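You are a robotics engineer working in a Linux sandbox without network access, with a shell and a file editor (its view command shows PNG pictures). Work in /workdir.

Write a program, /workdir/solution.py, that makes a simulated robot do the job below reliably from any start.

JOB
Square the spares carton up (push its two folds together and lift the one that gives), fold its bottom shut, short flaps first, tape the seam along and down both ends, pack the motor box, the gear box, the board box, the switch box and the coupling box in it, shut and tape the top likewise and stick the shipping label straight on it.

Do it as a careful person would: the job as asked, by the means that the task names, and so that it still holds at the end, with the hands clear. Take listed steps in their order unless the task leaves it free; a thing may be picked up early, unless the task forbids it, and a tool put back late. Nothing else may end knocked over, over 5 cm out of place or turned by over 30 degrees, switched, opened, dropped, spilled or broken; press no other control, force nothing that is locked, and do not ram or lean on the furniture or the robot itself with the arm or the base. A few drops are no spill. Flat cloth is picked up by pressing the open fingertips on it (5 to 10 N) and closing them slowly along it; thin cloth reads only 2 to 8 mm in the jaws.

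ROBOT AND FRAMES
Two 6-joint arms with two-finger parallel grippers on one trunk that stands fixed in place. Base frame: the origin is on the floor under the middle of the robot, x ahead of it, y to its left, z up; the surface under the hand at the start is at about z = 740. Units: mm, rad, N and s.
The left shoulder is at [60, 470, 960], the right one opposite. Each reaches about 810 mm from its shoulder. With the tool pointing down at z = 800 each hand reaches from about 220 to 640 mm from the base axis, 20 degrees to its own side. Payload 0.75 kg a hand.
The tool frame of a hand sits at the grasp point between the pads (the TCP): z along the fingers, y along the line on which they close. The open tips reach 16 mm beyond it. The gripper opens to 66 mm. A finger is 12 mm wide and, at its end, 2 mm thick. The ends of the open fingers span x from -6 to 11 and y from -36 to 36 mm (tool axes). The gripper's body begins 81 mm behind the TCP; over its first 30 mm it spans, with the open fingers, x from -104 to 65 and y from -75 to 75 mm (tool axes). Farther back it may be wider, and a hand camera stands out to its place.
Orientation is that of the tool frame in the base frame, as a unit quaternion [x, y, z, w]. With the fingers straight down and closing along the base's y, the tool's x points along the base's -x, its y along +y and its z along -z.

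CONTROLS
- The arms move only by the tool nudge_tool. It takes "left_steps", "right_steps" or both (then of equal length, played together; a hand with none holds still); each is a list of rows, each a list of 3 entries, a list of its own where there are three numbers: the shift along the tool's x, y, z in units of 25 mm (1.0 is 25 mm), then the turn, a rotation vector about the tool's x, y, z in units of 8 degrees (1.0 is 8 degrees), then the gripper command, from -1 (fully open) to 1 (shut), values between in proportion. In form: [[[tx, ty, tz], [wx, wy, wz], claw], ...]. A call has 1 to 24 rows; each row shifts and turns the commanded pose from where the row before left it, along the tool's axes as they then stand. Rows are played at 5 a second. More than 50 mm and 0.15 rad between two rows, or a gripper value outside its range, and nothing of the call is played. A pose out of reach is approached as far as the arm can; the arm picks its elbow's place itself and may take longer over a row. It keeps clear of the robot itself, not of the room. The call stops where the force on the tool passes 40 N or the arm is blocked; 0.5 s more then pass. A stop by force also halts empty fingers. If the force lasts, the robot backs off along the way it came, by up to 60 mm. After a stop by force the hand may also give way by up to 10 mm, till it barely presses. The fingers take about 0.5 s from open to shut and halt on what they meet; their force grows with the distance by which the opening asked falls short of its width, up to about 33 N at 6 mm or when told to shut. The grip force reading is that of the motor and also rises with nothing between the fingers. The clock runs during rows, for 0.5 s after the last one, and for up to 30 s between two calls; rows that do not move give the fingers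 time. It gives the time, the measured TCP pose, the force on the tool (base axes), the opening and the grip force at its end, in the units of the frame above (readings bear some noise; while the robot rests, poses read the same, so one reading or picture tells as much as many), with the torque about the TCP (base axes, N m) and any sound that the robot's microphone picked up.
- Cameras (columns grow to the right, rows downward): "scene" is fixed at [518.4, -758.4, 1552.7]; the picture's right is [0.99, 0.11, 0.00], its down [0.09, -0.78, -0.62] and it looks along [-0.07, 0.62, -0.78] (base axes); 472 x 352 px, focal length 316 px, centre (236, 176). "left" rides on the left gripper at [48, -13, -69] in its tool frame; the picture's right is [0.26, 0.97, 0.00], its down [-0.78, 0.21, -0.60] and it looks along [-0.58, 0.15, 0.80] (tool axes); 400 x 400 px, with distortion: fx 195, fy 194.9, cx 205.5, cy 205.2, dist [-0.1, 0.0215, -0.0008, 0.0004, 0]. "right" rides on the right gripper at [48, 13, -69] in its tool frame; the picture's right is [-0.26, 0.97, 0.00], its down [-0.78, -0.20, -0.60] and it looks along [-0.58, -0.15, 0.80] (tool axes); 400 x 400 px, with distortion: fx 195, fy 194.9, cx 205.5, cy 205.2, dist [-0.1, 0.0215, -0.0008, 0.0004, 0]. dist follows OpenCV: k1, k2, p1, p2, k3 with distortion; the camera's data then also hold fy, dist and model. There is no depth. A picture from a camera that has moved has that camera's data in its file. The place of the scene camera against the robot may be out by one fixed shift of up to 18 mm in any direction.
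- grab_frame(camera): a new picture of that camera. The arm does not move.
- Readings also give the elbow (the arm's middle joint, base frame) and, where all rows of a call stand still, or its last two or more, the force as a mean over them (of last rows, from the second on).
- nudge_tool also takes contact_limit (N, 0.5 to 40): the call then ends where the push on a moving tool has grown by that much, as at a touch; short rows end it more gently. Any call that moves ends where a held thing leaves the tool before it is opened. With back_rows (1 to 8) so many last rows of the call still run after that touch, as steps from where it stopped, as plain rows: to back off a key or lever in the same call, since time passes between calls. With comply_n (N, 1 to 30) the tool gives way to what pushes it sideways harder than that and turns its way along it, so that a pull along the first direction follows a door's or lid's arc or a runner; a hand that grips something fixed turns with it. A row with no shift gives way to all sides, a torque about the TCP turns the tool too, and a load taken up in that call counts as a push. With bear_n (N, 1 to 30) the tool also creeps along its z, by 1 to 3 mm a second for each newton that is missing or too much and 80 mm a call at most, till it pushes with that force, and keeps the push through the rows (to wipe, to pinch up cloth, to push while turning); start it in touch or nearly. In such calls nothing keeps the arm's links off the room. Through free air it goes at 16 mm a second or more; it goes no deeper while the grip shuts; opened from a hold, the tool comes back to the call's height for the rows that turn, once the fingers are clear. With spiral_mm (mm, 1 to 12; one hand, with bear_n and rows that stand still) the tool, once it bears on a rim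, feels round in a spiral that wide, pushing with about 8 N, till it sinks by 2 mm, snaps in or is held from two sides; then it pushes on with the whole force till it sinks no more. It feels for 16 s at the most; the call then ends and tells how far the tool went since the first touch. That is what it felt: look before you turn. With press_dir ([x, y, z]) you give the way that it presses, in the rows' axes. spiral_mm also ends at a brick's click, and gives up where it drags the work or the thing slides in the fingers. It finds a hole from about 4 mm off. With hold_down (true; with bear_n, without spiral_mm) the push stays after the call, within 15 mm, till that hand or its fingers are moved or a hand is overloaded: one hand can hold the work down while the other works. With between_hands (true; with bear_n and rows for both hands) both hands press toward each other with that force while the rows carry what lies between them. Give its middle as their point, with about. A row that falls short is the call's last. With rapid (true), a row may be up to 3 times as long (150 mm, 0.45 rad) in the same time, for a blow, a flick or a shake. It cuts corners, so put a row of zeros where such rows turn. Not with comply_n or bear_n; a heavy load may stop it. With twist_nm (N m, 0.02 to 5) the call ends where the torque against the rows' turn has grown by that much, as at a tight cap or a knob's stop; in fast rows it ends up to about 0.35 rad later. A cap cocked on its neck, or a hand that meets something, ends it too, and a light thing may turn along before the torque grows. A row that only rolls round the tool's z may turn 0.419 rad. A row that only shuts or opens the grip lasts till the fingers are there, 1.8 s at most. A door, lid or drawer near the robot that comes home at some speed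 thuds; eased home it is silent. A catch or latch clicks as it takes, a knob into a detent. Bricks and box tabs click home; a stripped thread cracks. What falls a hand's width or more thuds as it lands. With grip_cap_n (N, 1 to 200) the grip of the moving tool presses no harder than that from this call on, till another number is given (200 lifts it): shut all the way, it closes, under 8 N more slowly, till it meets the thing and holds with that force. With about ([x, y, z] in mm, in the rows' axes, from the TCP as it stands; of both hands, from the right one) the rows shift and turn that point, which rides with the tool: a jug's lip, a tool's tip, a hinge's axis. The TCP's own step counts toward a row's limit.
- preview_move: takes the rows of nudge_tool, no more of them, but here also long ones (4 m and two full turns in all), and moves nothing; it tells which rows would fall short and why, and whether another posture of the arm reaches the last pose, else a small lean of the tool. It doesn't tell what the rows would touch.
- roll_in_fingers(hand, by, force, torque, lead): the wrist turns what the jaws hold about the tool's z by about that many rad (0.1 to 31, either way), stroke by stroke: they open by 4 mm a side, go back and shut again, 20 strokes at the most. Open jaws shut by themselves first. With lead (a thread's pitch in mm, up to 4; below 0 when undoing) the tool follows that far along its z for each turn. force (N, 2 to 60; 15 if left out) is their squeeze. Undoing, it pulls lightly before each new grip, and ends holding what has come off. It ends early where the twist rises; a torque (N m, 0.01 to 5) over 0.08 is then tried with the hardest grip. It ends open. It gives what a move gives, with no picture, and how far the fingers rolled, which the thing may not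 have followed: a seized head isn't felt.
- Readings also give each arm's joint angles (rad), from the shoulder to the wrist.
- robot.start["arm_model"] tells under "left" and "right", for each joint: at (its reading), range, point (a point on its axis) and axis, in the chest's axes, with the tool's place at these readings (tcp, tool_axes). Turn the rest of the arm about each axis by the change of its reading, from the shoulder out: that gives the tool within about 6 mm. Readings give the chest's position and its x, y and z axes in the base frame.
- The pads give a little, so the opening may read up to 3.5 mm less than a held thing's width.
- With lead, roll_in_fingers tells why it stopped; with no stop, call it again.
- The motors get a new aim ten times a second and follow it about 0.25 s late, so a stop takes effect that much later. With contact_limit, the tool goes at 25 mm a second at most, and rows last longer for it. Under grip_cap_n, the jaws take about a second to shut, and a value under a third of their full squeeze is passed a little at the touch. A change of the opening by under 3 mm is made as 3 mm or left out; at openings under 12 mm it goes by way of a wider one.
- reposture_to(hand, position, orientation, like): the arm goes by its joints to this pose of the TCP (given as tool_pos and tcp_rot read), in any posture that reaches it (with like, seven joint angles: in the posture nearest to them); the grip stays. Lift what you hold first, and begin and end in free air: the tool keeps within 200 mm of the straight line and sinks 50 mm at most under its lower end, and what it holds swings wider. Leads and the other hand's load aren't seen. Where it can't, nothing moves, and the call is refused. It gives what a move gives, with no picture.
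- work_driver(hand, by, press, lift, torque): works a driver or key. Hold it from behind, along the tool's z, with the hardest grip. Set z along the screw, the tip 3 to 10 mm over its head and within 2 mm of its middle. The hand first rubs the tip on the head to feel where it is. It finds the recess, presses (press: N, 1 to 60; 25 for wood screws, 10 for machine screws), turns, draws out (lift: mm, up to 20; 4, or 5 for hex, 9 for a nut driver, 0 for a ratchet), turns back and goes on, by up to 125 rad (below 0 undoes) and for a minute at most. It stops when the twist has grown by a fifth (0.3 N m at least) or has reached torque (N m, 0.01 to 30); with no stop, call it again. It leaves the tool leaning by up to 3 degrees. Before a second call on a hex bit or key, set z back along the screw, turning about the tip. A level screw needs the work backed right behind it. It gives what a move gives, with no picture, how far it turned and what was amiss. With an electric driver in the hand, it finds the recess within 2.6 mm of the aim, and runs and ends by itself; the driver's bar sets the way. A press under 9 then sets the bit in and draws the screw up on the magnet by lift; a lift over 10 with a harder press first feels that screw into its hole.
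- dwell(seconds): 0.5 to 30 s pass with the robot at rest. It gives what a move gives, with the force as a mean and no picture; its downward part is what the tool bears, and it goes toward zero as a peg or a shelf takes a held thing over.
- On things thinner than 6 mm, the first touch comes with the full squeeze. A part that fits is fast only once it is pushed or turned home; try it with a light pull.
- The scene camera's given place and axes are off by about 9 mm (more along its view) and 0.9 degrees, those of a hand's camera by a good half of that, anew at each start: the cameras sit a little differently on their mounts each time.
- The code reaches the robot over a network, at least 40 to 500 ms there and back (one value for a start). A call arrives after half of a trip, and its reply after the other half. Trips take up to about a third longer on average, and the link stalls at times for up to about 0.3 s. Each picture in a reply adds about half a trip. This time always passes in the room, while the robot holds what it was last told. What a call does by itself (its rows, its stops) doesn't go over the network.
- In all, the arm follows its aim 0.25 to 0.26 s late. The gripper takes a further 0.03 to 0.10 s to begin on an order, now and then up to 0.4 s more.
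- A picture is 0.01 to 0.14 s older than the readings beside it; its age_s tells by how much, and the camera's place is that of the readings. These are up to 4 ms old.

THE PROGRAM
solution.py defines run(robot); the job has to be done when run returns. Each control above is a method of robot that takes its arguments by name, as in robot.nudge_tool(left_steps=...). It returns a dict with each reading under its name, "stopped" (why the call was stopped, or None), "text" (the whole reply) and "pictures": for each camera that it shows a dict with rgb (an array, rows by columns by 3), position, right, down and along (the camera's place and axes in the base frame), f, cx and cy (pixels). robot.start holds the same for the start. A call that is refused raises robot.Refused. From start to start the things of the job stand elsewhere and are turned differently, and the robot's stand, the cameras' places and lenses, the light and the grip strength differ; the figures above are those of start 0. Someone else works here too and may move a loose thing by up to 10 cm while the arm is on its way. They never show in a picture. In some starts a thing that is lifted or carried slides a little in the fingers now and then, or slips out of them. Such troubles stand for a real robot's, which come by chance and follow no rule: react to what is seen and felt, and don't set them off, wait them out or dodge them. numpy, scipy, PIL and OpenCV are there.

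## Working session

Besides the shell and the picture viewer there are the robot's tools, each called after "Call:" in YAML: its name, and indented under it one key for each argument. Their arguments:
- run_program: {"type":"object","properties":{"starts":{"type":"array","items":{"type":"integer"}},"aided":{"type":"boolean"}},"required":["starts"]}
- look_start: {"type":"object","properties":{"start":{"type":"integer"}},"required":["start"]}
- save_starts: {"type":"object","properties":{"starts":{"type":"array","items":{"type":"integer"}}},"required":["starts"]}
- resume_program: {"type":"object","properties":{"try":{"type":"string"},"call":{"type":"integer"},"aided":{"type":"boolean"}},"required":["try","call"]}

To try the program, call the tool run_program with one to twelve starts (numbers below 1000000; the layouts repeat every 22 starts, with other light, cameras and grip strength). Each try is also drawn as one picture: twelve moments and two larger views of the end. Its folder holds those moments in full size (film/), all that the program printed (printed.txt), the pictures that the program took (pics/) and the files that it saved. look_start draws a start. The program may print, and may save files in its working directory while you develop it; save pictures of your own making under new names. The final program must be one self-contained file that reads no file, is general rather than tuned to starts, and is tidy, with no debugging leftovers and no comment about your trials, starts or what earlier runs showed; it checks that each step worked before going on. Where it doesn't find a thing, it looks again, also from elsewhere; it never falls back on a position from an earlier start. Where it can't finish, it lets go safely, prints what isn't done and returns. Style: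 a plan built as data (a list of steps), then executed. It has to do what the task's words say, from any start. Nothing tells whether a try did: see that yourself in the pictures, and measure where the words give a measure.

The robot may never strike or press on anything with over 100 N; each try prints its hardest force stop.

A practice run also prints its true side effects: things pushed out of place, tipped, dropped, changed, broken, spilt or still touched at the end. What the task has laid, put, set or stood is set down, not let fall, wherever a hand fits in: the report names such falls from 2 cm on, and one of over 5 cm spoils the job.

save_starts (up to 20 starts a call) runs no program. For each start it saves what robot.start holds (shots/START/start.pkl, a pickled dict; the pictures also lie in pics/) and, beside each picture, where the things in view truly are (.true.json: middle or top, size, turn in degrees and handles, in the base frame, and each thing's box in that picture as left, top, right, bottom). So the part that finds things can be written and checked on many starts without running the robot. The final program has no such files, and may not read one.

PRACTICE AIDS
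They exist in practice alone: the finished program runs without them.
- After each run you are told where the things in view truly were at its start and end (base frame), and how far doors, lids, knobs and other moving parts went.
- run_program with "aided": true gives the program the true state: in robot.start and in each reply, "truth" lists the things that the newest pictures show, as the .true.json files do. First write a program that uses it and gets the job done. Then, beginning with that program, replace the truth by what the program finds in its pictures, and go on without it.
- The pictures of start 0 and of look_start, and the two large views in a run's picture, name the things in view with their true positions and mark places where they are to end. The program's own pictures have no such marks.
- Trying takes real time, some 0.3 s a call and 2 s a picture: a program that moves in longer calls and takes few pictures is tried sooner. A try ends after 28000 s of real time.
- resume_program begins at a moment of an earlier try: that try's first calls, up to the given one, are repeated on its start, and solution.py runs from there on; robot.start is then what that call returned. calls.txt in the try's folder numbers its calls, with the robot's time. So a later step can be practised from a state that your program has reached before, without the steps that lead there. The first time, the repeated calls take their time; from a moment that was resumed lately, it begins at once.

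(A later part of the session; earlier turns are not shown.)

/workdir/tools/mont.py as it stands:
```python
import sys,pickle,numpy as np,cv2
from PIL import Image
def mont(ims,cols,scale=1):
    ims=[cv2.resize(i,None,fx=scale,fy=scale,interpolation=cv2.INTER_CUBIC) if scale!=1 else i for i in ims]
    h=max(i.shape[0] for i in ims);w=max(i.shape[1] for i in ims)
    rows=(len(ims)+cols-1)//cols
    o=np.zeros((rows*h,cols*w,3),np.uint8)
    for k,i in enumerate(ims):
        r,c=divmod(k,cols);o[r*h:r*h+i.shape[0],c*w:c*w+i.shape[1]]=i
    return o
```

View /workdir/v/a.png

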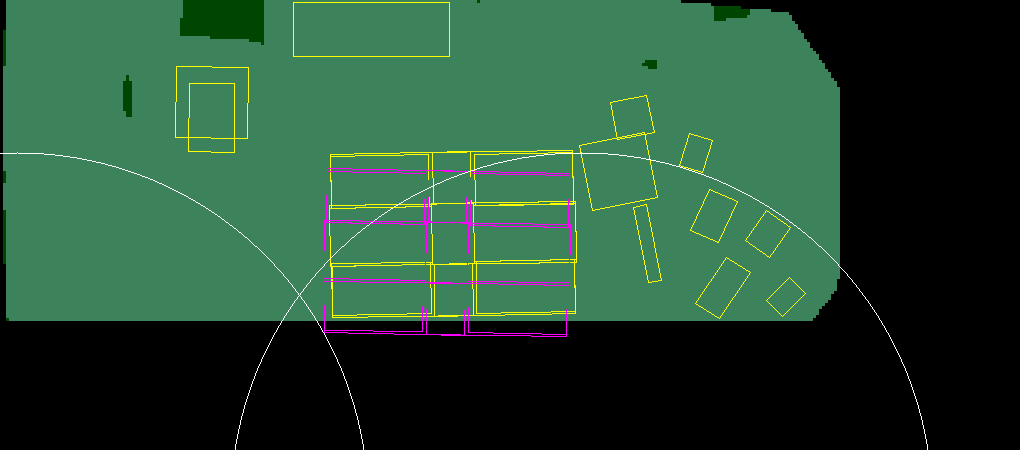

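```bash
cd /workdir; wc -l src/*.py; cat src/k_closing.py
```

```text
   302 src/a_geometry.py
   155 src/b_things.py
   236 src/c_vision.py
   133 src/d_calibration.py
   158 src/e_survey.py
   298 src/f_arms.py
   125 src/g_bench.py
    91 src/h_prepare.py
   291 src/i_boxes.py
   231 src/j_erect.py
   268 src/k_closing.py
   274 src/l_taping.py
    67 src/m_flip.py
    55 src/n_packing.py
   171 src/o_label.py
    62 src/y_site.py
    93 src/z_plan.py
  3010 total


# -------------------------------------------------- steps: folding the flaps

FLARE = -8.0


def see_standing(bench, free_hands=HANDS, doubt=(8, 8, 4), views=()):
    """Find the standing carton anew; gives by how much it is off where it was thought to be."""
    before = bench.carton
    skews = not before.shut_below and max(before.upper[2:]) <= 0
    bench.see_carton(lambda v: replace(before, centre=vec(*v[:2], before.centre[2]),
                                       axes=yawed(v[2]), opening=v[3] if skews else 90.0),
                     (*before.centre[:2], before.yaw, before.opening), (*doubt, 12 if skews else 0.1),
                     free_hands, views)
    return np.abs(corners(bench.carton.blocks()) - corners(before.blocks())).max()


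def flared(carton, angle=FLARE):
    return carton.folded(front=angle, back=angle)


def front_flap_grip(carton, gap=SHUT):
    return carton.pinch('front', carton.upper[2], -30, -20, gap)


def flaring_ways(carton, site):
    """Each hand's waypoints to pinch a long flap, lift the carton onto the site and bend the flap."""
    placed = Carton.standing(*site, shut_below=carton.shut_below).opened(carton.opening)
    stages = [replace(tube, centre=tube.centre + UP * 9) for tube in (carton, placed)]
    stages += [flared(placed, angle) for angle in (0, -13, -26, FLARE)]
    return {hand: [drawn_back(grip(carton), 70, OPEN), grip(carton, OPEN)] + list(map(grip, stages))
            for hand, grip in zip(HANDS, (back_flap_grip, front_flap_grip))}


def right_flap_way(carton):
    """The right hand pinches its short flap, squares the tube by it and folds the flap half way.

    An open tube is worked well past square first, so that its creases give and it stays square.
    """
    def grip(opening, angle=0, gap=SHUT):
        return carton.opened(opening).pinch('right', angle, -50, 35, gap, 80)

    square = 90 if carton.shut_below else 91
    openings = [] if carton.shut_below else [*np.linspace(carton.opening, 132, 7)[1:], 118, 104, square]
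    first = grip(carton.opening, 0, OPEN)
    return ([drawn_back(first, 60, OPEN), first] + [grip(opening) for opening in openings]
            + [pushing(grip(square, angle), -UP * force)
               for angle, force in ((0, 7), (10, 9), (24, 9), (39, 9), (54, 7))])


def right_stroke_way(carton):
    """The outer fingertip strokes the flap down.

    In the open tube it creases the flap so far that it stays down, and comes out again.
    Over the contents it goes on to hold the flap.
    """
    stations = [(58, -61, 35, 53, 12, 69), (70, -62, 35, 46, 22, 70), (84, -60, 35, 34, 32, 68)]
    if carton.shut_below:
        stations += [(94, -48, 30, 14, 34, 66), (96, -25, 20, -12, 28, 62), (95, -5, 12, -35, 12, 50)]
    else:
        stations += [(angle, -58, 36, tilt, 34, radius) for angle, tilt, radius in (
            (100, 20, 64), (120, 12, 56), (138, 11, 50), (110, 11, 52), (80, 11, 58))]
    return [carton.stroke('right', *station) for station in stations]


def right_flap_hold(carton):
    """The right hand's waypoints to keep its flap down from outside, clear of the back flap."""
    point = carton.stroke('right', 95, 36, 0, -46, SHUT, 34)
    return [shifted(point[:3], UP * 45), point, pushing(point, -UP * 7)]


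def bracing_way(carton):
    """The right hand astride the front flap's end, one fingertip on its flap, one on the wall."""
    axes = carton.pinch('front', -20, 0, -57)[1]
    inner = -np.sign(axes[:, 1] @ carton.axes[:, 1])
    wide, narrow = (carton.press('right', 98, 51, 32, axes, gap, inner * gap / 2) for gap in (60, 37))
    return [shifted(wide[:3], carton.axes @ vec(-40, 10, 75)), shifted(wide[:3], UP * 25),
            pushing(wide, -UP * 6), pushing(narrow, -UP * 6)]


def straddle(carton, short, roll=0.0, gap=OPEN):
    """The left hand astride the back flap's end, its inner fingertip on the left flap."""
    axes = carton.pinch('back', roll, 0, 50 - roll / 10)[1]
    inner = np.sign(axes[:, 1] @ carton.axes[:, 1])
    radius = np.interp(short, (15, 75, 104), (73, 55, 36))
    along = np.interp(short, (12, 36, 90), (-48, -31, -33))
    return carton.press('left', short, along, radius, axes, gap, inner * gap / 2)


def left_flap_way(carton):
    way = [straddle(carton, short) for short in (-18, 0, 12, 24, 36, 50, 64)]
    return [shifted(way[0], carton.axes @ vec(15, 0, 60))] + way


def back_flap_way(carton):
    """The outer finger folds the back flap, while the inner one keeps the left flap under it.

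    At the end it slides to and fro along the flap, so that friction cannot keep it off its place.
    """
    def harder(point, forward, down):
        return pushing(point, point[3] + carton.axes @ vec(0, forward, -down))

    way = [straddle(carton, 76), straddle(carton, 88)]
    way += [harder(straddle(carton, 100, roll, gap), forward, down)
            for roll, gap, forward, down in ((0, 66, 1, 2), (25, 62, 3, 3), (45, 52, 6, 5),
                                             (49, 39, 8, 6), (49, 29, 8, 5))]
    return way + [harder(carton.stroke('back', angle, along, 45, tilt, gap, radius), forward, down)
                  for angle, along, tilt, gap, radius, forward, down in (
                      (69, 86, 36, 30, 42, 6, 3), (71, 86, 20, 50, 42, 5, 2),
                      (80, 84, 4, 62, 44, 3.5, 1.5), (90, 80, -6, 54, 48, 2.5, 1),
                      (90, 52, -10, 12, 48, 0, 1), (90, 88, -10, 12, 48, 0, 1),
                      (90, 66, -10, 12, 50, 0, 1))]


def back_flap_hold(carton):
    return pushing(carton.stroke('back', 90, 70, 45, -12, SHUT, 51), -UP * 13)


def front_flap_way(carton):
    """The right hand's fingertip folds the front flap; at the end it feels that the flap is there."""
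    axes = carton.pinch('front', -30, 0, -25)[1]
    way = [carton.press('front', angle, 18, np.interp(angle, (30, 90), (75, 62)), axes)
           for angle in (-30, -12, 0, 15, 30, 45, 60, 75, 90)]
    return [shifted(way[0], UP * 70)] + way + [pushing(way[-1], -UP * 11)]


def seam_hold(carton, tilt=0, force=15):
    """The left hand's waypoint with a fingertip on either long flap."""
    return pushing(carton.stroke('back', 90, 70, 50, tilt, 60, 56), -UP * force)


def left_closing_way(carton):
    """All that the left hand does, without leaving the carton, till the seam is taped."""
    hold, square = back_flap_grip(carton, OPEN), carton.opened(90)
    return ([drawn_back(hold, 70, OPEN), hold] + left_flap_way(square) + back_flap_way(square)
            + [seam_hold(square, -12), seam_hold(square)] + edge_hold(square))


def right_closing_way(carton):
    square = carton.opened(90)
    return right_flap_way(carton) + right_stroke_way(square) + right_flap_hold(square)


def flare_long_flaps(bench):
    """Bend the long flaps outward, so that the short ones pass freely between them."""
    see_standing(bench)
    ways = flaring_ways(bench.carton, bench.site)
    bench.make_way('left', ways['left'])
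    for hand, way in ways.items():
        bench.enter(hand, way)
    if see_standing(bench, ()) > 20:
        raise Failed('the carton has been moved')
    ways = flaring_ways(bench.carton, bench.site)
    for hand, way in ways.items():
        pinch_flap(bench, hand, way[1])
    bench.together({hand: way[2:] for hand, way in ways.items()}, 7, 0.06)
    bench.put_carton(flared(Carton.standing(*bench.site, shut_below=bench.carton.shut_below))
                     .opened(bench.carton.opening))
    for hand in HANDS[::-1]:
        let_go(bench, hand, OPEN, 80)
    see_standing(bench)
    square = bench.carton.opened(90)
    if norm((vec(*square.centre[:2], square.yaw) - bench.site) * (1, 1, 3)) > 26:
        raise Failed('the carton does not stand on its site')


def fold_right_flap(bench):
    """The left hand holds the carton by its back flap while the right one folds the right flap."""
    see_standing(bench)
    bench.make_way('left', left_closing_way(bench.carton))
    bench.enter('left', left_closing_way(bench.carton))
    bench.enter('right', right_closing_way(bench.carton))
    if see_standing(bench, ()) > 20:
        raise Failed('the carton has been moved')
    hold, way = back_flap_grip(bench.carton, OPEN), right_flap_way(bench.carton)
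    pinch_flap(bench, 'left', hold)
    bench.move('left', [pushing(back_flap_grip(bench.carton), -UP * 6)], 8)
    pinch_flap(bench, 'right', way[1])
    bench.move('right', way[2:-4], 12, 0.07)
    bench.move('right', way[-4:], 7, 0.07)
    bench.put_carton(bench.carton.opened(90).folded(right=90))
    bench.move('right', right_stroke_way(bench.carton), 7, 0.07)
    if bench.carton.shut_below:
        bench.move('right', right_flap_hold(bench.carton)[1:], 10)
    else:
        bench.shift('right', UP * 90, 20)
        grip = front_flap_grip(bench.carton, OPEN)
        bench.enter('right', [drawn_back(grip, 60, OPEN), grip])
        pinch_flap(bench, 'right', grip)
        bench.move('right', [pushing(front_flap_grip(bench.carton), -UP * 8)], 8)


def let_go(bench, hand, gap, distance):
    here = bench.arms[hand].pose
    bench.move(hand, [drawn_back(here, 0, gap)] * 2 + [drawn_back(here, distance, gap)], 20)


def retreat(bench, hand):
    """Let go of the card and draw the hand back from where it really is."""
    here, gap = bench.pose(hand), max(bench.arms[hand].gap, 30) * (bench.gap(hand) > 1)
    bench.move(hand, [drawn_back(here, 0, gap)] * 2 + [shifted(drawn_back(here, 70, gap), UP * 30)], 15)


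def keep_down(bench, hold, *sides):
    """Feel that the left hand bears on these flaps; if they got away, press them down anew."""
    for _ in range(3):
        if abs(bench.lag('left')[2]) < 8:
            return
        retreat(bench, 'left')
        bench.put_carton(bench.carton.folded(**dict.fromkeys(sides, 55)))
        see_standing(bench, (), (15, 15, 8))
        bench.put_carton(bench.carton.folded(**dict.fromkeys(sides, 90)))
        bench.move('left', [shifted(hold(bench.carton)[:3], UP * 80)], 20)
        bench.move('left', [hold(bench.carton)], 6)
    raise Failed('the flaps do not stay shut')


def fold_left_flap(bench):
    let_go(bench, 'left', 44, 75)
    see_standing(bench, ())
    way = left_flap_way(bench.carton)
    bench.move('left', way[:2], 25)
    bench.move('left', way[2:], 7)
    bench.put_carton(bench.carton.opened(90).folded(left=90))


def fold_back_flap(bench):
    carton = bench.carton
    if not carton.shut_below:
        let_go(bench, 'right', OPEN, 60)
        way = bracing_way(carton)
        bench.enter('right', way)
        bench.move('right', way[1:], 12)
    bench.move('left', back_flap_way(carton) + [back_flap_hold(carton)], 7, 0.06)
    bench.put_carton(carton.folded(back=90))
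    if carton.shut_below:
        bench.shift('right', carton.axes @ vec(-25, 0, 30), 10)
        bench.shift('right', carton.axes @ vec(-15, 0, 80), 25)
    else:
        bench.move('right', bracing_way(carton)[-2::-1], 15)
    keep_down(bench, back_flap_hold, 'back')
    see_standing(bench, ())


def fold_front_flap(bench):
    """The left hand pulls against the right one's push, lest the carton sway and slide away."""
    for pull in (4.5, 6.5, 6.5):
        way, hold = front_flap_way(bench.carton), back_flap_hold(bench.carton)
        pulls = [pushing(hold, hold[3] + bench.carton.axes[:, 1] * pull * share)
                 for share in (0.4, 0.8, 1, 1, 0.9, 0.6, 0.3, 0, 0)]
        bench.enter('right', way)
        bench.move('right', way[1:2], 20)
        bench.together({'left': pulls, 'right': way[2:]}, 8)
        if abs(bench.lag('right')[2]) < 11 and abs(bench.lag('left')[2]) < 8:
            break
        bench.shift('right', UP * 150, 20)
        keep_down(bench, back_flap_hold, 'back')
        see_standing(bench, (), (15, 15, 8))
    else:
        raise Failed('the front flap does not fold')
    bench.put_carton(bench.carton.folded(front=90))
    bench.move('right', way[-2:-1], 8)
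    bench.move('left', [seam_hold(bench.carton, -12, 10), seam_hold(bench.carton)], 7, 0.06)
    bench.shift('right', UP * 20, 8)
    bench.shift('right', UP * 70)
    keep_down(bench, seam_hold, 'back', 'front')
    see_standing(bench, ())
```

```bash
cd /workdir; cat src/z_plan.py; cat tools/e.py; cat dev/lib.py; ls
```

```text
# ---------------------------------------------------------------- the plan

def back_off(bench, hands=HANDS):
    """Let go of the carton and take the hands out of the way; a hand with a load stays."""
    for hand in hands:
        arm = bench.arms[hand]
        try:
            if len(arm.held) and bench.gap(hand) > 5:
                continue
            arm.hold(NOTHING)
            if bench.room(hand, arm.aim, OPEN) < 25:
                retreat(bench, hand)
            bench.rest(hand)
        except Failed as trouble:
            print(f'the {hand} hand could not back off: {trouble}')


def give_up(bench, steps):
    """Put the tape gun back if it is in the hand, and say what is left undone."""
    try:
        if bench.arms['right'].mass:
            bench.shift('right', UP * 70, 10)
            lay_gun_down(bench)
    except Failed as trouble:
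        print(f'the tape gun could not be put back: {trouble}')
    back_off(bench)
    print('not done:', '; '.join(dict.fromkeys(step.purpose for step in steps)))


@dataclass
class Step:
    """A part of the job; after a try that fails, the given hands back off."""
    purpose: str
    action: callable
    arguments: tuple = ()
    tries: int = 3
    hands: tuple = HANDS


def shutting(face):
    """The steps that fold the flaps of the upturned face shut, short ones first, and tape them."""
    return [
        Step(f'fold the {face} shut', fold_right_flap),
        Step(f'fold the {face} shut', fold_left_flap, tries=1),
        Step(f'fold the {face} shut', fold_back_flap, tries=1),
        Step(f'fold the {face} shut', fold_front_flap, tries=1),
        Step('take the tape gun', take_gun, hands=('right',)),
        Step(f'tape the {face}', tape_far_end, tries=1),
        Step(f'tape the {face}', tape_seam, tries=1),
        Step(f'tape the {face}', tape_near_end, tries=1),
        Step('put the tape gun back', return_gun),
        Step(f'check the tape on the {face}', mend_tape),
    ]


PLAN = [
    Step('calibrate the arms and cameras', calibrate),
    Step('find the things on the table', survey),
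    Step('clear the boxes off the work place', park_boxes, tries=12),
    Step('choose a site for the open tube', choose_site, (False,), tries=1),
    Step('square the carton and stand it up', erect_carton, tries=6),
    Step('spread the long flaps', flare_long_flaps),
    *shutting('bottom'),
    Step('choose a site for packing', choose_site, (True,), tries=1),
    Step('turn the carton over', turn_carton_over),
    Step('spread the long flaps', flare_long_flaps),
    *[Step(f'pack the {name}', pack_box, (name,), tries=6) for name in BOXES],
    *shutting('top'),
    Step('lay the label on', lay_label),
    Step('press the label down', press_label, tries=2),
]


def perform(bench, step):
    for _ in range(step.tries):
        try:
            step.action(bench, *step.arguments)
            return True
        except Failed as trouble:
            print(f'trouble in "{step.purpose}": {trouble}')
            back_off(bench, step.hands)
    return False


def run(robot):
    bench = Bench(robot)
    for index, step in enumerate(PLAN):
        if not perform(bench, step):
            give_up(bench, PLAN[index:])
            return
    print('done')
def sub(f,a,b,c=1):
    f=f if '/' in f else [x for x in __import__('glob').glob('/workdir/src/*.py') if x.split('/')[-1].startswith(f)][0]
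    s=open(f).read();assert a in s,(f,a);open(f,'w').write(s.replace(a,b) if c==0 else s.replace(a,b,c))
def between(f,a,b,new):
    f=f if '/' in f else [x for x in __import__('glob').glob('/workdir/src/*.py') if x.split('/')[-1].startswith(f)][0]
    s=open(f).read();i=s.index(a);j=s.index(b,i) if b else len(s);open(f,'w').write(s[:i]+new+s[j:])
"loads src/*.py into one namespace for offline tests"
import glob,sys,json,os,pickle,time
sys.path[:0]=['/workdir/tools']
for _f in sorted(glob.glob('/workdir/src/*.py')): exec(compile(open(_f).read(),_f,'exec'),globals())
from PIL import Image
from mont import mont
np.set_printoptions(precision=1,suppress=True,linewidth=200)
def loadpic(path):
    path=path.replace('.png','').replace('.json','');d=json.load(open(path+'.json'));d['rgb']=np.array(Image.open(path+'.png').convert('RGB'));return d
def oldview(path,cam):
    p=loadpic(path);return View({**p['read'],'pictures':{cam:p}},cam)
def save(ims,cols,name='a'): Image.fromarray(mont([np.clip(i if i.ndim==3 else np.dstack([i]*3),0,255).astype(np.uint8) for i in ims],cols)).save(f'/workdir/v/{name}.png')
def show(view,pieces=(),s=1,col=(255,0,255),im=None):
    if im is None:
        im=view.rgb*(1-.35*(view.hidden>0))[...,None];im=cv2.resize(np.clip(im,0,255).astype(np.uint8),None,fx=s,fy=s,interpolation=cv2.INTER_CUBIC)
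    for p in pieces: cv2.polylines(im,[cv2.convexHull(np.rint(((view.project(p)+.5)*s-.5)*16).astype(np.int32))],True,col,1,cv2.LINE_AA,4)
    return im
def chart(b,extra=(),s=2):
    "top view of a bench: robot at the bottom"
    im=np.dstack([b.clear*60,(b.depth>0)*70+b.clear*60,b.clear*90]).astype(np.uint8);im=cv2.resize(im,None,fx=s,fy=s,interpolation=cv2.INTER_NEAREST)
    px=lambda c:((c[:,:2]-GRID[0,0])/CELL*s)[:,::-1].astype(np.int32)
    for B,col in((b.loose(),(255,255,0)),(list(extra),(255,0,255))):
        for c in (corners(B) if B else []): cv2.polylines(im,[cv2.convexHull(px(c))],True,col,1)
    for h in HANDS: cv2.circle(im,tuple(map(int,px(SHOULDER[h][None])[0])),int(585/CELL*s),(255,255,255),1)
    return im[::-1,::-1][:,40*s:]
def rundir(r): return sorted(glob.glob(f'/workdir/runs/{r}*'))[-1] if not os.path.isdir(f'/workdir/runs/{r}') else f'/workdir/runs/{r}'
def restore(b,state):
    st=dict(state);b.truth=st.pop('truth',None)
    b.calibration.__dict__.update(st.pop('calibration'))
    for h,a in st.pop('arms').items(): b.arms[h].__dict__.update(a)
    c=st.pop('carton');b.carton=c and Carton(**c);b.__dict__.update(st);return b
def loadstate(r,call=10**9):
    "bench as it was at the last step's end up to that call"
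    d=rundir(r);f=[x for x in sorted(glob.glob(d+'/state*.pkl')) if int(x[-8:-4])<=call][-1]
    class R: start=pickle.load(open('/workdir/shots/0/start.pkl','rb'))
    return restore(Bench(R),pickle.load(open(f,'rb')))
def runviews(r,b,lo=0,hi=10**9):
    out=[];rd={}
    for n,x in readings(r).items():
        rd={**rd,**x}
        for cam,p in rd['pictures'].items():
            if lo<=n<=hi:
                v=b.calibration.place(View({**rd,'pictures':{cam:{**p,'rgb':cv2.imdecode(p['rgb'],1)}}},cam));v.n=n;out.append(v)
    return out
def readings(r):
    f=rundir(r)+'/readings.pkl';return pickle.load(open(f,'rb')) if os.path.exists(f) else {}
__pycache__
dev
pics
runs
shots
solution.py
src
start0
tools
v
```

```bash
cd /workdir; cat src/f_arms.py src/g_bench.py
```

```text
# ------------------------------------------------------------------ motion

ROWS, ROW_SHIFT, ROW_TURN = 24, 49.5, 0.149
STIFFNESS = vec(76, 160, 220, 45, 42, 12)
GRAVITY = vec(0, 0, -9.81)
STRAIGHT_WRIST = 0.25
TRAVEL_ROOM = 22.0
TABLE_TOP = block(vec(700, -200, TABLE - 50), np.eye(3), (1000, 2200, 100))
NOTHING = np.zeros((0, 4))
UPRIGHT, EITHER_WRIST = (False,), (False, True)


def joint_path(hand, route):
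    """Postures along a route of postures, at most one row apart."""
    path = [route[0]]
    for a, b in zip(route, route[1:]):
        position, axes = forward(hand, np.linspace(a, b, 13))
        shift = np.linalg.norm(np.diff(position, axis=0), axis=1).max()
        twist = np.linalg.norm(np.diff(axes, axis=0), axis=(1, 2)).max() / np.sqrt(2)
        count = int(np.ceil(max(12 * shift / 46, 12 * twist / 0.14, np.abs(b - a).max() / 0.2)))
        path += list(np.linspace(a, b, count + 1)[1:])


class Arm:
    """One arm's aim, what it holds, and the commands that get it there despite sag and friction."""

    def __init__(self, hand, aim):
        self.hand, self.aim, self.gap = hand, aim, OPEN
        self.sense, self.bias, self.friction = np.zeros((3, 6))
        self.command, self.command_known = forward(hand, aim), False
        self.force = np.zeros(3)
        self.hold(NOTHING)

    def hold(self, balls, mass=0.0, middle=np.zeros(3), contact=vec(0, 0, TIP)):
        """Say what the hand holds, and with which point it pushes; all in the tool frame."""
        self.held, self.mass, self.middle, self.contact = balls, mass, middle, contact

    @property
    def pose(self):
        return forward(self.hand, self.aim)

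    @property
    def waypoint(self):
        return self.pose + (self.gap, self.force)

    @property
    def flipped(self):
        return self.aim[4] < 0

    def balls(self, postures, gap):
        return arm_balls(self.hand, postures, np.vstack([self.held, hand_balls(self.hand, gap)]))

    def order(self, q, offset):
        """Take q as the aim; gives the joint angles to command for it."""
        self.sense = np.clip(self.sense + (q - self.aim) / 0.004, -1, 1)
        self.aim = q
        position, axes, elbow, wrist, _ = links(self.hand, q)
        own = joint_torques(self.hand, q, [
            (0.3 * SHOULDER[self.hand] + 0.7 * elbow, 0.8 * GRAVITY, 2),
            ((elbow + wrist) / 2, 0.75 * GRAVITY, 3), (wrist + axes[:, 2] * 75, 0.85 * GRAVITY, 6)])
        load = joint_torques(self.hand, q, [(position + axes @ self.middle, self.mass * GRAVITY, 6),
                                            (position + axes @ self.contact, -self.force, 6)])
        sag = own * vec(0, 0.0028, 0.0027, 0.017, 0.004, 0) + load / STIFFNESS
        self.friction = vec(0.0047, 0.0032 + 0.0012 * abs(own[1]), 0.008, 0.002, 0.0016, 0.005)
        command = q - offset - sag - self.bias + self.friction * self.sense
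        command[2] = max(command[2], CRANK + 0.2)
        return command

    def halt(self, q, offset):
        """Take up the command that a stop leaves behind, which is to rest in posture q."""
        self.aim, self.force = q, np.zeros(3)
        self.sense, self.bias = np.zeros((2, 6))
        self.command, self.command_known = forward(self.hand, self.order(q, offset)), False

    def row(self, q, gap, force, offset):
        """The row of nudge_tool that leads toward a posture, an opening and a push."""
        self.force = force
        shift, axes = compose(invert(self.command), forward(self.hand, self.order(q, offset)))
        shift, twist = (np.round(step * limit / max(limit, norm(step)), 6)
                        for step, limit in ((shift, ROW_SHIFT), (spin_of(axes), ROW_TURN)))
        self.command, self.gap = compose(self.command, (shift, spin(twist))), gap
        return [(shift / 25).tolist(), (twist / np.radians(8)).tolist(), float(1 - 2 * gap / OPEN)]


class Rig:
    """The robot in true coordinates.

    A waypoint is (position, axes, opening of the fingers), and may have a force to push with.
    """

    def __init__(self, robot):
        self.robot, self.reading = robot, robot.start
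        self.calibration = Calibration(robot.start)
        self.arms = {hand: Arm(hand, joints(robot.start, hand)) for hand in HANDS}
        self.things = {'table': [TABLE_TOP], 'platform': [PLATFORM]}
        self.random = np.random.default_rng(1)
        self.heard = ''

    def posture(self, hand):
        return joints(self.reading, hand) + self.calibration.offset[hand]

    def pose(self, hand):
        return forward(hand, self.posture(hand))

    def gap(self, hand):
        return self.reading[f'{hand}_finger_gap']

    def lag(self, hand):
        """How far the point with which the tool pushes is from where it should be."""
        arm, (position, axes) = self.arms[hand], self.pose(hand)
        return position - arm.pose[0] + (axes - arm.pose[1]) @ arm.contact

    def look(self, camera, shrink=1):
        self.reading = {**self.reading, **self.robot.grab_frame(camera=camera)}
        view = self.calibration.place(View(self.reading, camera, shrink))
        for hand, arm in self.arms.items():
            view.hide_balls(arm.balls(self.posture(hand), SHUT)[:len(arm.held)], 8)
        return view

    def call(self, control, hands, **arguments):
        """Use a control that moves. A stop slackens both arms; the idle one takes up its work again."""
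        try:
            self.reading = getattr(self.robot, control)(**arguments)
        except self.robot.Refused as refusal:
            for hand in hands:
                self.arms[hand].halt(self.posture(hand), self.calibration.offset[hand])
            raise Failed(f'refused: {refusal}') from refusal
        self.heard += self.reading.get('heard') or ''
        stop, text = self.reading['stopped'], self.reading['text']
        if stop:
            for hand, arm in self.arms.items():
                state = arm.aim, arm.gap, arm.force, self.calibration.offset[hand]
                arm.halt(self.posture(hand), state[-1])
                if hand not in hands:
                    self.robot.nudge_tool(**{f'{hand}_steps': [arm.row(*state), arm.row(*state)]})
            raise (Slipped if 'left the tool' in stop else Failed)(stop)
        shortfalls = re.findall(r'short by ([\d.]+) mm and ([\d.]+) rad', text) or [(np.inf, 0)]
        if 'out of reach' in text and (np.array(shortfalls, float) > (8, 0.08)).any():
            raise Failed('a pose was out of reach')

    def play(self, stages, **options):
        """Run each hand through its list of (posture, opening, force), one row for each.

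        Card that leaves open fingers stops a call like a lost load; such a call is carried on.
        """
        first = 0
        while first < min(map(len, stages.values())):
            rows = {f'{hand}_steps': [self.arms[hand].row(*state, self.calibration.offset[hand])
                                      for state in stage[first:first + ROWS]]
                    for hand, stage in stages.items()}
            try:
                self.call('nudge_tool', stages, **rows, **options)
                first += ROWS
            except Slipped as stop:
                row = re.search(r'row (\d+)', str(stop))
                first += int(row[1]) - 1 if row else 0
                if any(len(self.arms[hand].held) or stage[first][1] == SHUT
                       for hand, stage in stages.items()):
                    raise

    def reposture(self, hand, q):
        arm = self.arms[hand]
        command = arm.order(q, self.calibration.offset[hand])
        arm.command, arm.command_known = forward(hand, command), True
        self.call('reposture_to', [hand], hand=hand, position=arm.command[0].tolist(),
                  orientation=Rotation.from_matrix(arm.command[1]).as_quat().tolist(),
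                  like=np.insert(command * MIRROR[hand], 2, 0).tolist())

    def together(self, paths, stride=36.0, swing=0.12, **options):
        """Straight moves through each hand's waypoints, at most stride mm and swing rad a row."""
        if not all(map(len, paths.values())):
            return
        paths = {hand: [self.arms[hand].waypoint] + list(points) for hand, points in paths.items()}
        counts = np.max([[max(step_count(a, b, stride, swing),
                              int(2.4 * norm(force_of(b) - force_of(a)) / stride))
                          for a, b in zip(points, points[1:])] for points in paths.values()], axis=0)
        stages = {hand: [] for hand in paths}
        for hand, points in paths.items():
            flipped = self.arms[hand].flipped
            if follow(hand, points, flipped, self.calibration.offset[hand])[1] < -6:
                raise Failed(f'the {hand} arm cannot follow its way')
            for a, b, count in zip(points, points[1:], counts):
                gaps = np.linspace(a[2] if min(a[2], b[2]) >= 12 else b[2], b[2], count + 1)
                forces = np.linspace(force_of(a), force_of(b), count + 1)
                postures = [inverse(hand, pose, flipped)[0] for pose in blend(a, b, count)]
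                stages[hand] += zip(postures, gaps[1:], forces[1:])
        self.play(stages, **options)

    def move(self, hand, points, stride=36.0, swing=0.12, **options):
        self.together({hand: points}, stride, swing, **options)

    def shift(self, hand, shift, stride=36.0):
        self.move(hand, [shifted(self.arms[hand].waypoint[:3], shift)], stride)

    def grip(self, hand, gap, **options):
        arm = self.arms[hand]
        self.play({hand: [(arm.aim, gap, arm.force)] * 2}, **options)

    def settle(self, hand):
        """In free air, take out the arm's error; what friction cannot account for is its bias."""
        arm = self.arms[hand]
        for _ in range(3):
            if norm(self.lag(hand)) < 1.5:
                return
            error = self.posture(hand) - arm.aim
            strain = error - arm.friction * arm.sense
            arm.bias = arm.bias + strain - np.clip(strain, -arm.friction, arm.friction)
            arm.sense = -np.sign(error)
            self.play({hand: [(arm.aim, arm.gap, arm.force)] * 2})

    def room(self, hand, postures, gap, touched=(), without=()):
        """The arm's clearance in each posture; fingers and load may be touching some things."""
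        arm, other = self.arms[hand], self.arms[OTHER[hand]]
        balls = arm.balls(postures, gap)
        room = np.full(balls.shape[:-1], 200.0)
        if 'arm' not in without:
            room = room_to_balls(balls, other.balls(other.aim, other.gap))
        tool = np.s_[..., :-len(FOREARM_BALLS) - len(UPPER_ARM_BALLS)]
        room[tool] = np.minimum(room, room_to_balls(balls, np.array([[*SHOULDER[hand], 110]])))[tool]
        for first, names in ((0, set(self.things) - set(touched)),
                             (len(arm.held) + FINGER_BALLS, set(self.things) & set(touched))):
            blocks = [part for name in names - set(without) for part in self.things[name]]
            if blocks:
                room[..., first:] = np.minimum(room[..., first:],
                                               room_to_blocks(balls[..., first:, :], blocks))
        return room.min(-1)

    def path_through(self, hand, points, flips):
        """Postures through the waypoints with the handier of the wrist's two ways, and the slack."""
        aim, offset = self.arms[hand].aim, self.calibration.offset[hand]
        return max((follow(hand, points, flipped, offset) for flipped in flips),
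                   key=lambda way: min(way[1], 20) - np.abs(way[0][0] - aim).sum() / 2)

    def ease(self, hand, points, touched=(), without=('arm',), flips=EITHER_WRIST):
        """The margin, in mm, by which an arm can follow waypoints clear of everything."""
        path, slack = self.path_through(hand, points, flips)
        if slack < 0:
            return slack
        gap = max(point[2] for point in points)
        return min(slack, self.room(hand, path, gap, touched, without).min())

    def route(self, hand, goal, gap):
        """Postures of a free way: the straight one, ever higher ones, then ones that swerve."""
        ends = np.array([self.arms[hand].aim, goal])
        room_at_ends = self.room(hand, ends, gap)
        lift, inset = vec(0, -1, 0, 0, 0, 0), vec(1, 1, 3, 1, 1, 1) / 10
        lifts = sorted(itertools.product((0, 0.12, 0.25, 0.45), repeat=2), key=sum)
        least, best_vias, best_path = np.inf, None, None
        for attempt in range(400):
            if attempt < len(lifts):
                vias = np.linspace(*(ends + np.outer(lifts[attempt], lift)), 3)
            else:
                swerve = self.random.normal(size=(3, 6)) * vec(3, 2, 3, 5, 4, 5) * [[1], [3], [1]]
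                vias = np.clip(best_vias + swerve * self.random.uniform(0.05, 0.5) / 10,
                               LOWEST + inset, HIGHEST - inset)
            path = joint_path(hand, [ends[0], *vias, goal])
            away = np.abs(path[:, None] - ends).max(2)
            need = np.minimum(TRAVEL_ROOM, (room_at_ends - 2 + 40 * away).min(1))
            lack = (need - self.room(hand, path, gap)).max() + 100 * (path < LOWEST).any()
            if lack <= 0:
                return path
            if lack + len(path) / 10 < least:
                least, best_vias, best_path = lack + len(path) / 10, vias, path
        if least - len(best_path) / 10 > TRAVEL_ROOM / 2:
            raise Failed(f'no free way for the {hand} arm')
        return best_path

    def travel(self, hand, goal, gap):
        """Go to a posture by a free way; rows cannot straighten the wrist, so repostures do that."""
        arm = self.arms[hand]
        path, stage = self.route(hand, goal, gap), []
        arm.bias, arm.force = np.zeros(6), np.zeros(3)
        if not arm.command_known:
            self.reposture(hand, arm.aim)
        bent = np.abs(path[:, 4]) > STRAIGHT_WRIST
        bent[[0, -1]] = True
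        for i in np.flatnonzero(bent)[1:]:
            if arm.command_known and bent[i - 1] and path[i - 1, 4] * path[i, 4] > 0:
                stage.append((path[i], gap, arm.force))
                continue
            self.play({hand: stage})
            stage = []
            try:
                self.reposture(hand, path[i])
            except Failed as trouble:
                if i == len(path) - 1 or not str(trouble).startswith('refused'):
                    raise
        self.play({hand: stage + [(goal, gap, arm.force)]})

    def enter(self, hand, points, flips=EITHER_WRIST):
        """Go to the first of the waypoints, in a posture from which the others can be followed."""
        path, slack = self.path_through(hand, points, flips)
        if slack < -5:
            raise Failed(f'out of the {hand} arm\'s reach')
        self.travel(hand, path[0], points[0][2])


# --------------------------------------------------------------- the bench

UNSEEN = [block(vec(600, -200, TABLE + 40), np.eye(3), (800, 2200, 80)),
          block(vec(880, -400, TABLE + 140), np.eye(3), (400, 900, 280))]


def looking(hand, eye, target, roll=0.0):
    """Waypoint with the hand's camera at eye and the target seen clear of the fingers."""
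    axes = axes_zx(target - eye, SHOULDER[hand] - eye - UP * 300) @ turn(2, roll)
    axes = axes @ turn(1, 0.44) @ turn(0, -CAMERA[hand][1] / 83)
    return eye - axes @ CAMERA[hand], axes, OPEN


def shade(balls, eye, points):
    """The share of the points that the balls hide from an eye."""
    rays, offsets = points - eye, balls[:, :3] - eye
    along = offsets @ (rays / np.linalg.norm(rays, axis=1, keepdims=True)).T
    return ((offsets ** 2).sum(1)[:, None] - along ** 2 < (balls[:, 3:] + 12) ** 2).any(0).mean()


def nearer_hand(point):
    return min(HANDS, key=lambda hand: norm(point[:2] - SHOULDER[hand][:2]))


class Bench(Rig):
    """The robot together with what it has seen of the things on the table."""

    def __init__(self, robot):
        super().__init__(robot)
        self.things['unseen'] = UNSEEN
        self.carton = self.gun = self.gun_home = self.gun_grip = self.label = self.site = None
        self.depth = self.clear = None
        self.stacks, self.gun_aside, self.gauges = [0.0, 0.0], 0.0, vec(22, 18, 26)

    def put_carton(self, carton):
        self.carton, self.things['carton'] = carton, list(carton.blocks())

    def put_gun(self, place):
        self.gun, self.things['gun'] = place, gun_blocks(gun_lying(*place))

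    def put_label(self, place):
        self.label, self.things['feeder'] = place, [feeder_block(*place), label_block(*place)]

    def loose(self, without=()):
        """The blocks of what stands on the table."""
        return [part for name, blocks in self.things.items() for part in blocks
                if name not in ('table', 'platform', 'unseen', *without)]

    def ground(self):
        """The names of what is so flat that fingertips may come down on it."""
        return ['table', 'carton'] if self.carton.opening < 9 else ['table']

    def rest(self, hand):
        """Move an arm aside, to where it hides little of the carton from the scene camera."""
        arm, side = self.arms[hand], np.sign(SHOULDER[hand][1])
        points = (corners(self.things['carton']).reshape(-1, 3) if self.carton
                  else np.insert(GRID[30:90:10, 120:240:10].reshape(-1, 2), 2, TABLE, axis=1))
        postures = [vec(side * waist, -0.45, 1.9, 0, 1.2, 0) for waist in (-0.1, 0.25, 0.6, 0.95)]
        eye = self.calibration.scene[0]
        goal = min(postures, key=lambda q: shade(arm.balls(q, OPEN), eye, points) + side * q[0] / 30)
        if np.abs(goal - arm.aim).max() > 0.15:
            self.travel(hand, goal, OPEN)

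    def make_way(self, hand, points):
        """Send the other arm aside if it is near where this one is to go."""
        path = self.path_through(hand, points, EITHER_WRIST)[0]
        if self.room(hand, path, OPEN, without=self.things).min() < 70:
            self.rest(OTHER[hand])

    def peek(self, target, height=300.0, hand=None, toward=None, least_back=80):
        """A hand camera's view of a point from above."""
        hand = hand or nearer_hand(target)
        toward = unit((SHOULDER[hand] - target) * (1, 1, 0)) if toward is None else toward
        for back, higher in itertools.product(range(least_back, 600, 60), (0, 60)):
            point = looking(hand, target + UP * (height + higher) + toward * back, target)
            if self.ease(hand, [point], flips=UPRIGHT) > 15:
                self.make_way(hand, [point])
                self.enter(hand, [point], UPRIGHT)
                return self.look(hand)
        raise Failed('no place to look from')

    def sight_of(self, view, name, colour):
        """The evidence for a thing in a view, with all other known things hidden."""
        others = self.loose([name])
        if others:
            view.hide_pieces(list(corners(others)), 2)
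        return Sight.of(view, colour)

    def see_carton(self, make, guess, spread, free_hands=HANDS, views=()):
        """Find the carton as make(values); where the view is poor, look again and from elsewhere."""
        guess, spread = vec(*guess), vec(*spread)
        centre, views = make(guess).centre, list(views)
        for attempt, widening in enumerate((1, 2, 3, 6)):
            if attempt == 1:
                for hand in free_hands:
                    self.rest(hand)
                views += [self.look(hand, 2) for hand in HANDS if hand not in free_hands
                          and not len(self.arms[hand].held)
                          and norm(self.pose(hand)[0] - centre) < 330]
            if attempt == 2:
                views += [self.peek(centre, 260, hand) for hand in free_hands[-1:]]
            sights = [self.sight_of(view, 'carton', 'brown')
                      for view in views + [self.look('scene')]]
            wider = spread * np.where(np.arange(len(spread)) < 3, widening, 1)
            match = locate(lambda v: corners(make(v).blocks()), guess, wider, sights)
            doubt = np.diag(np.linalg.inv(match.information + np.diag(wider ** -2))) ** 0.5
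            last_word = attempt >= 1 + bool(free_hands)
            if match.good(0.7 - 0.05 * min(attempt, 2), 45) and doubt[:3].max() < 1.2 + 3 * last_word:
                self.put_carton(make(match.values))
                return match.values
        raise Failed('the carton does not show where or as it should be')

    def see_box(self, name, views, reach, sizes):
        """Look for a box in the views, within reach of where it was; True if it is found."""
        allowed = (self.depth > 0) & ~cells_near(self.loose([name]), 3)
        if self.gun is not None:
            allowed &= ~cells_near(gun_blocks(gun_lying(*self.gun)), 30)
        if name in self.things:
            allowed &= cells_near(self.things[name], reach)
        found = find_box(name, views, allowed, sizes)
        if found is not None:
            self.things[name] = [found]
        return found is not None
```

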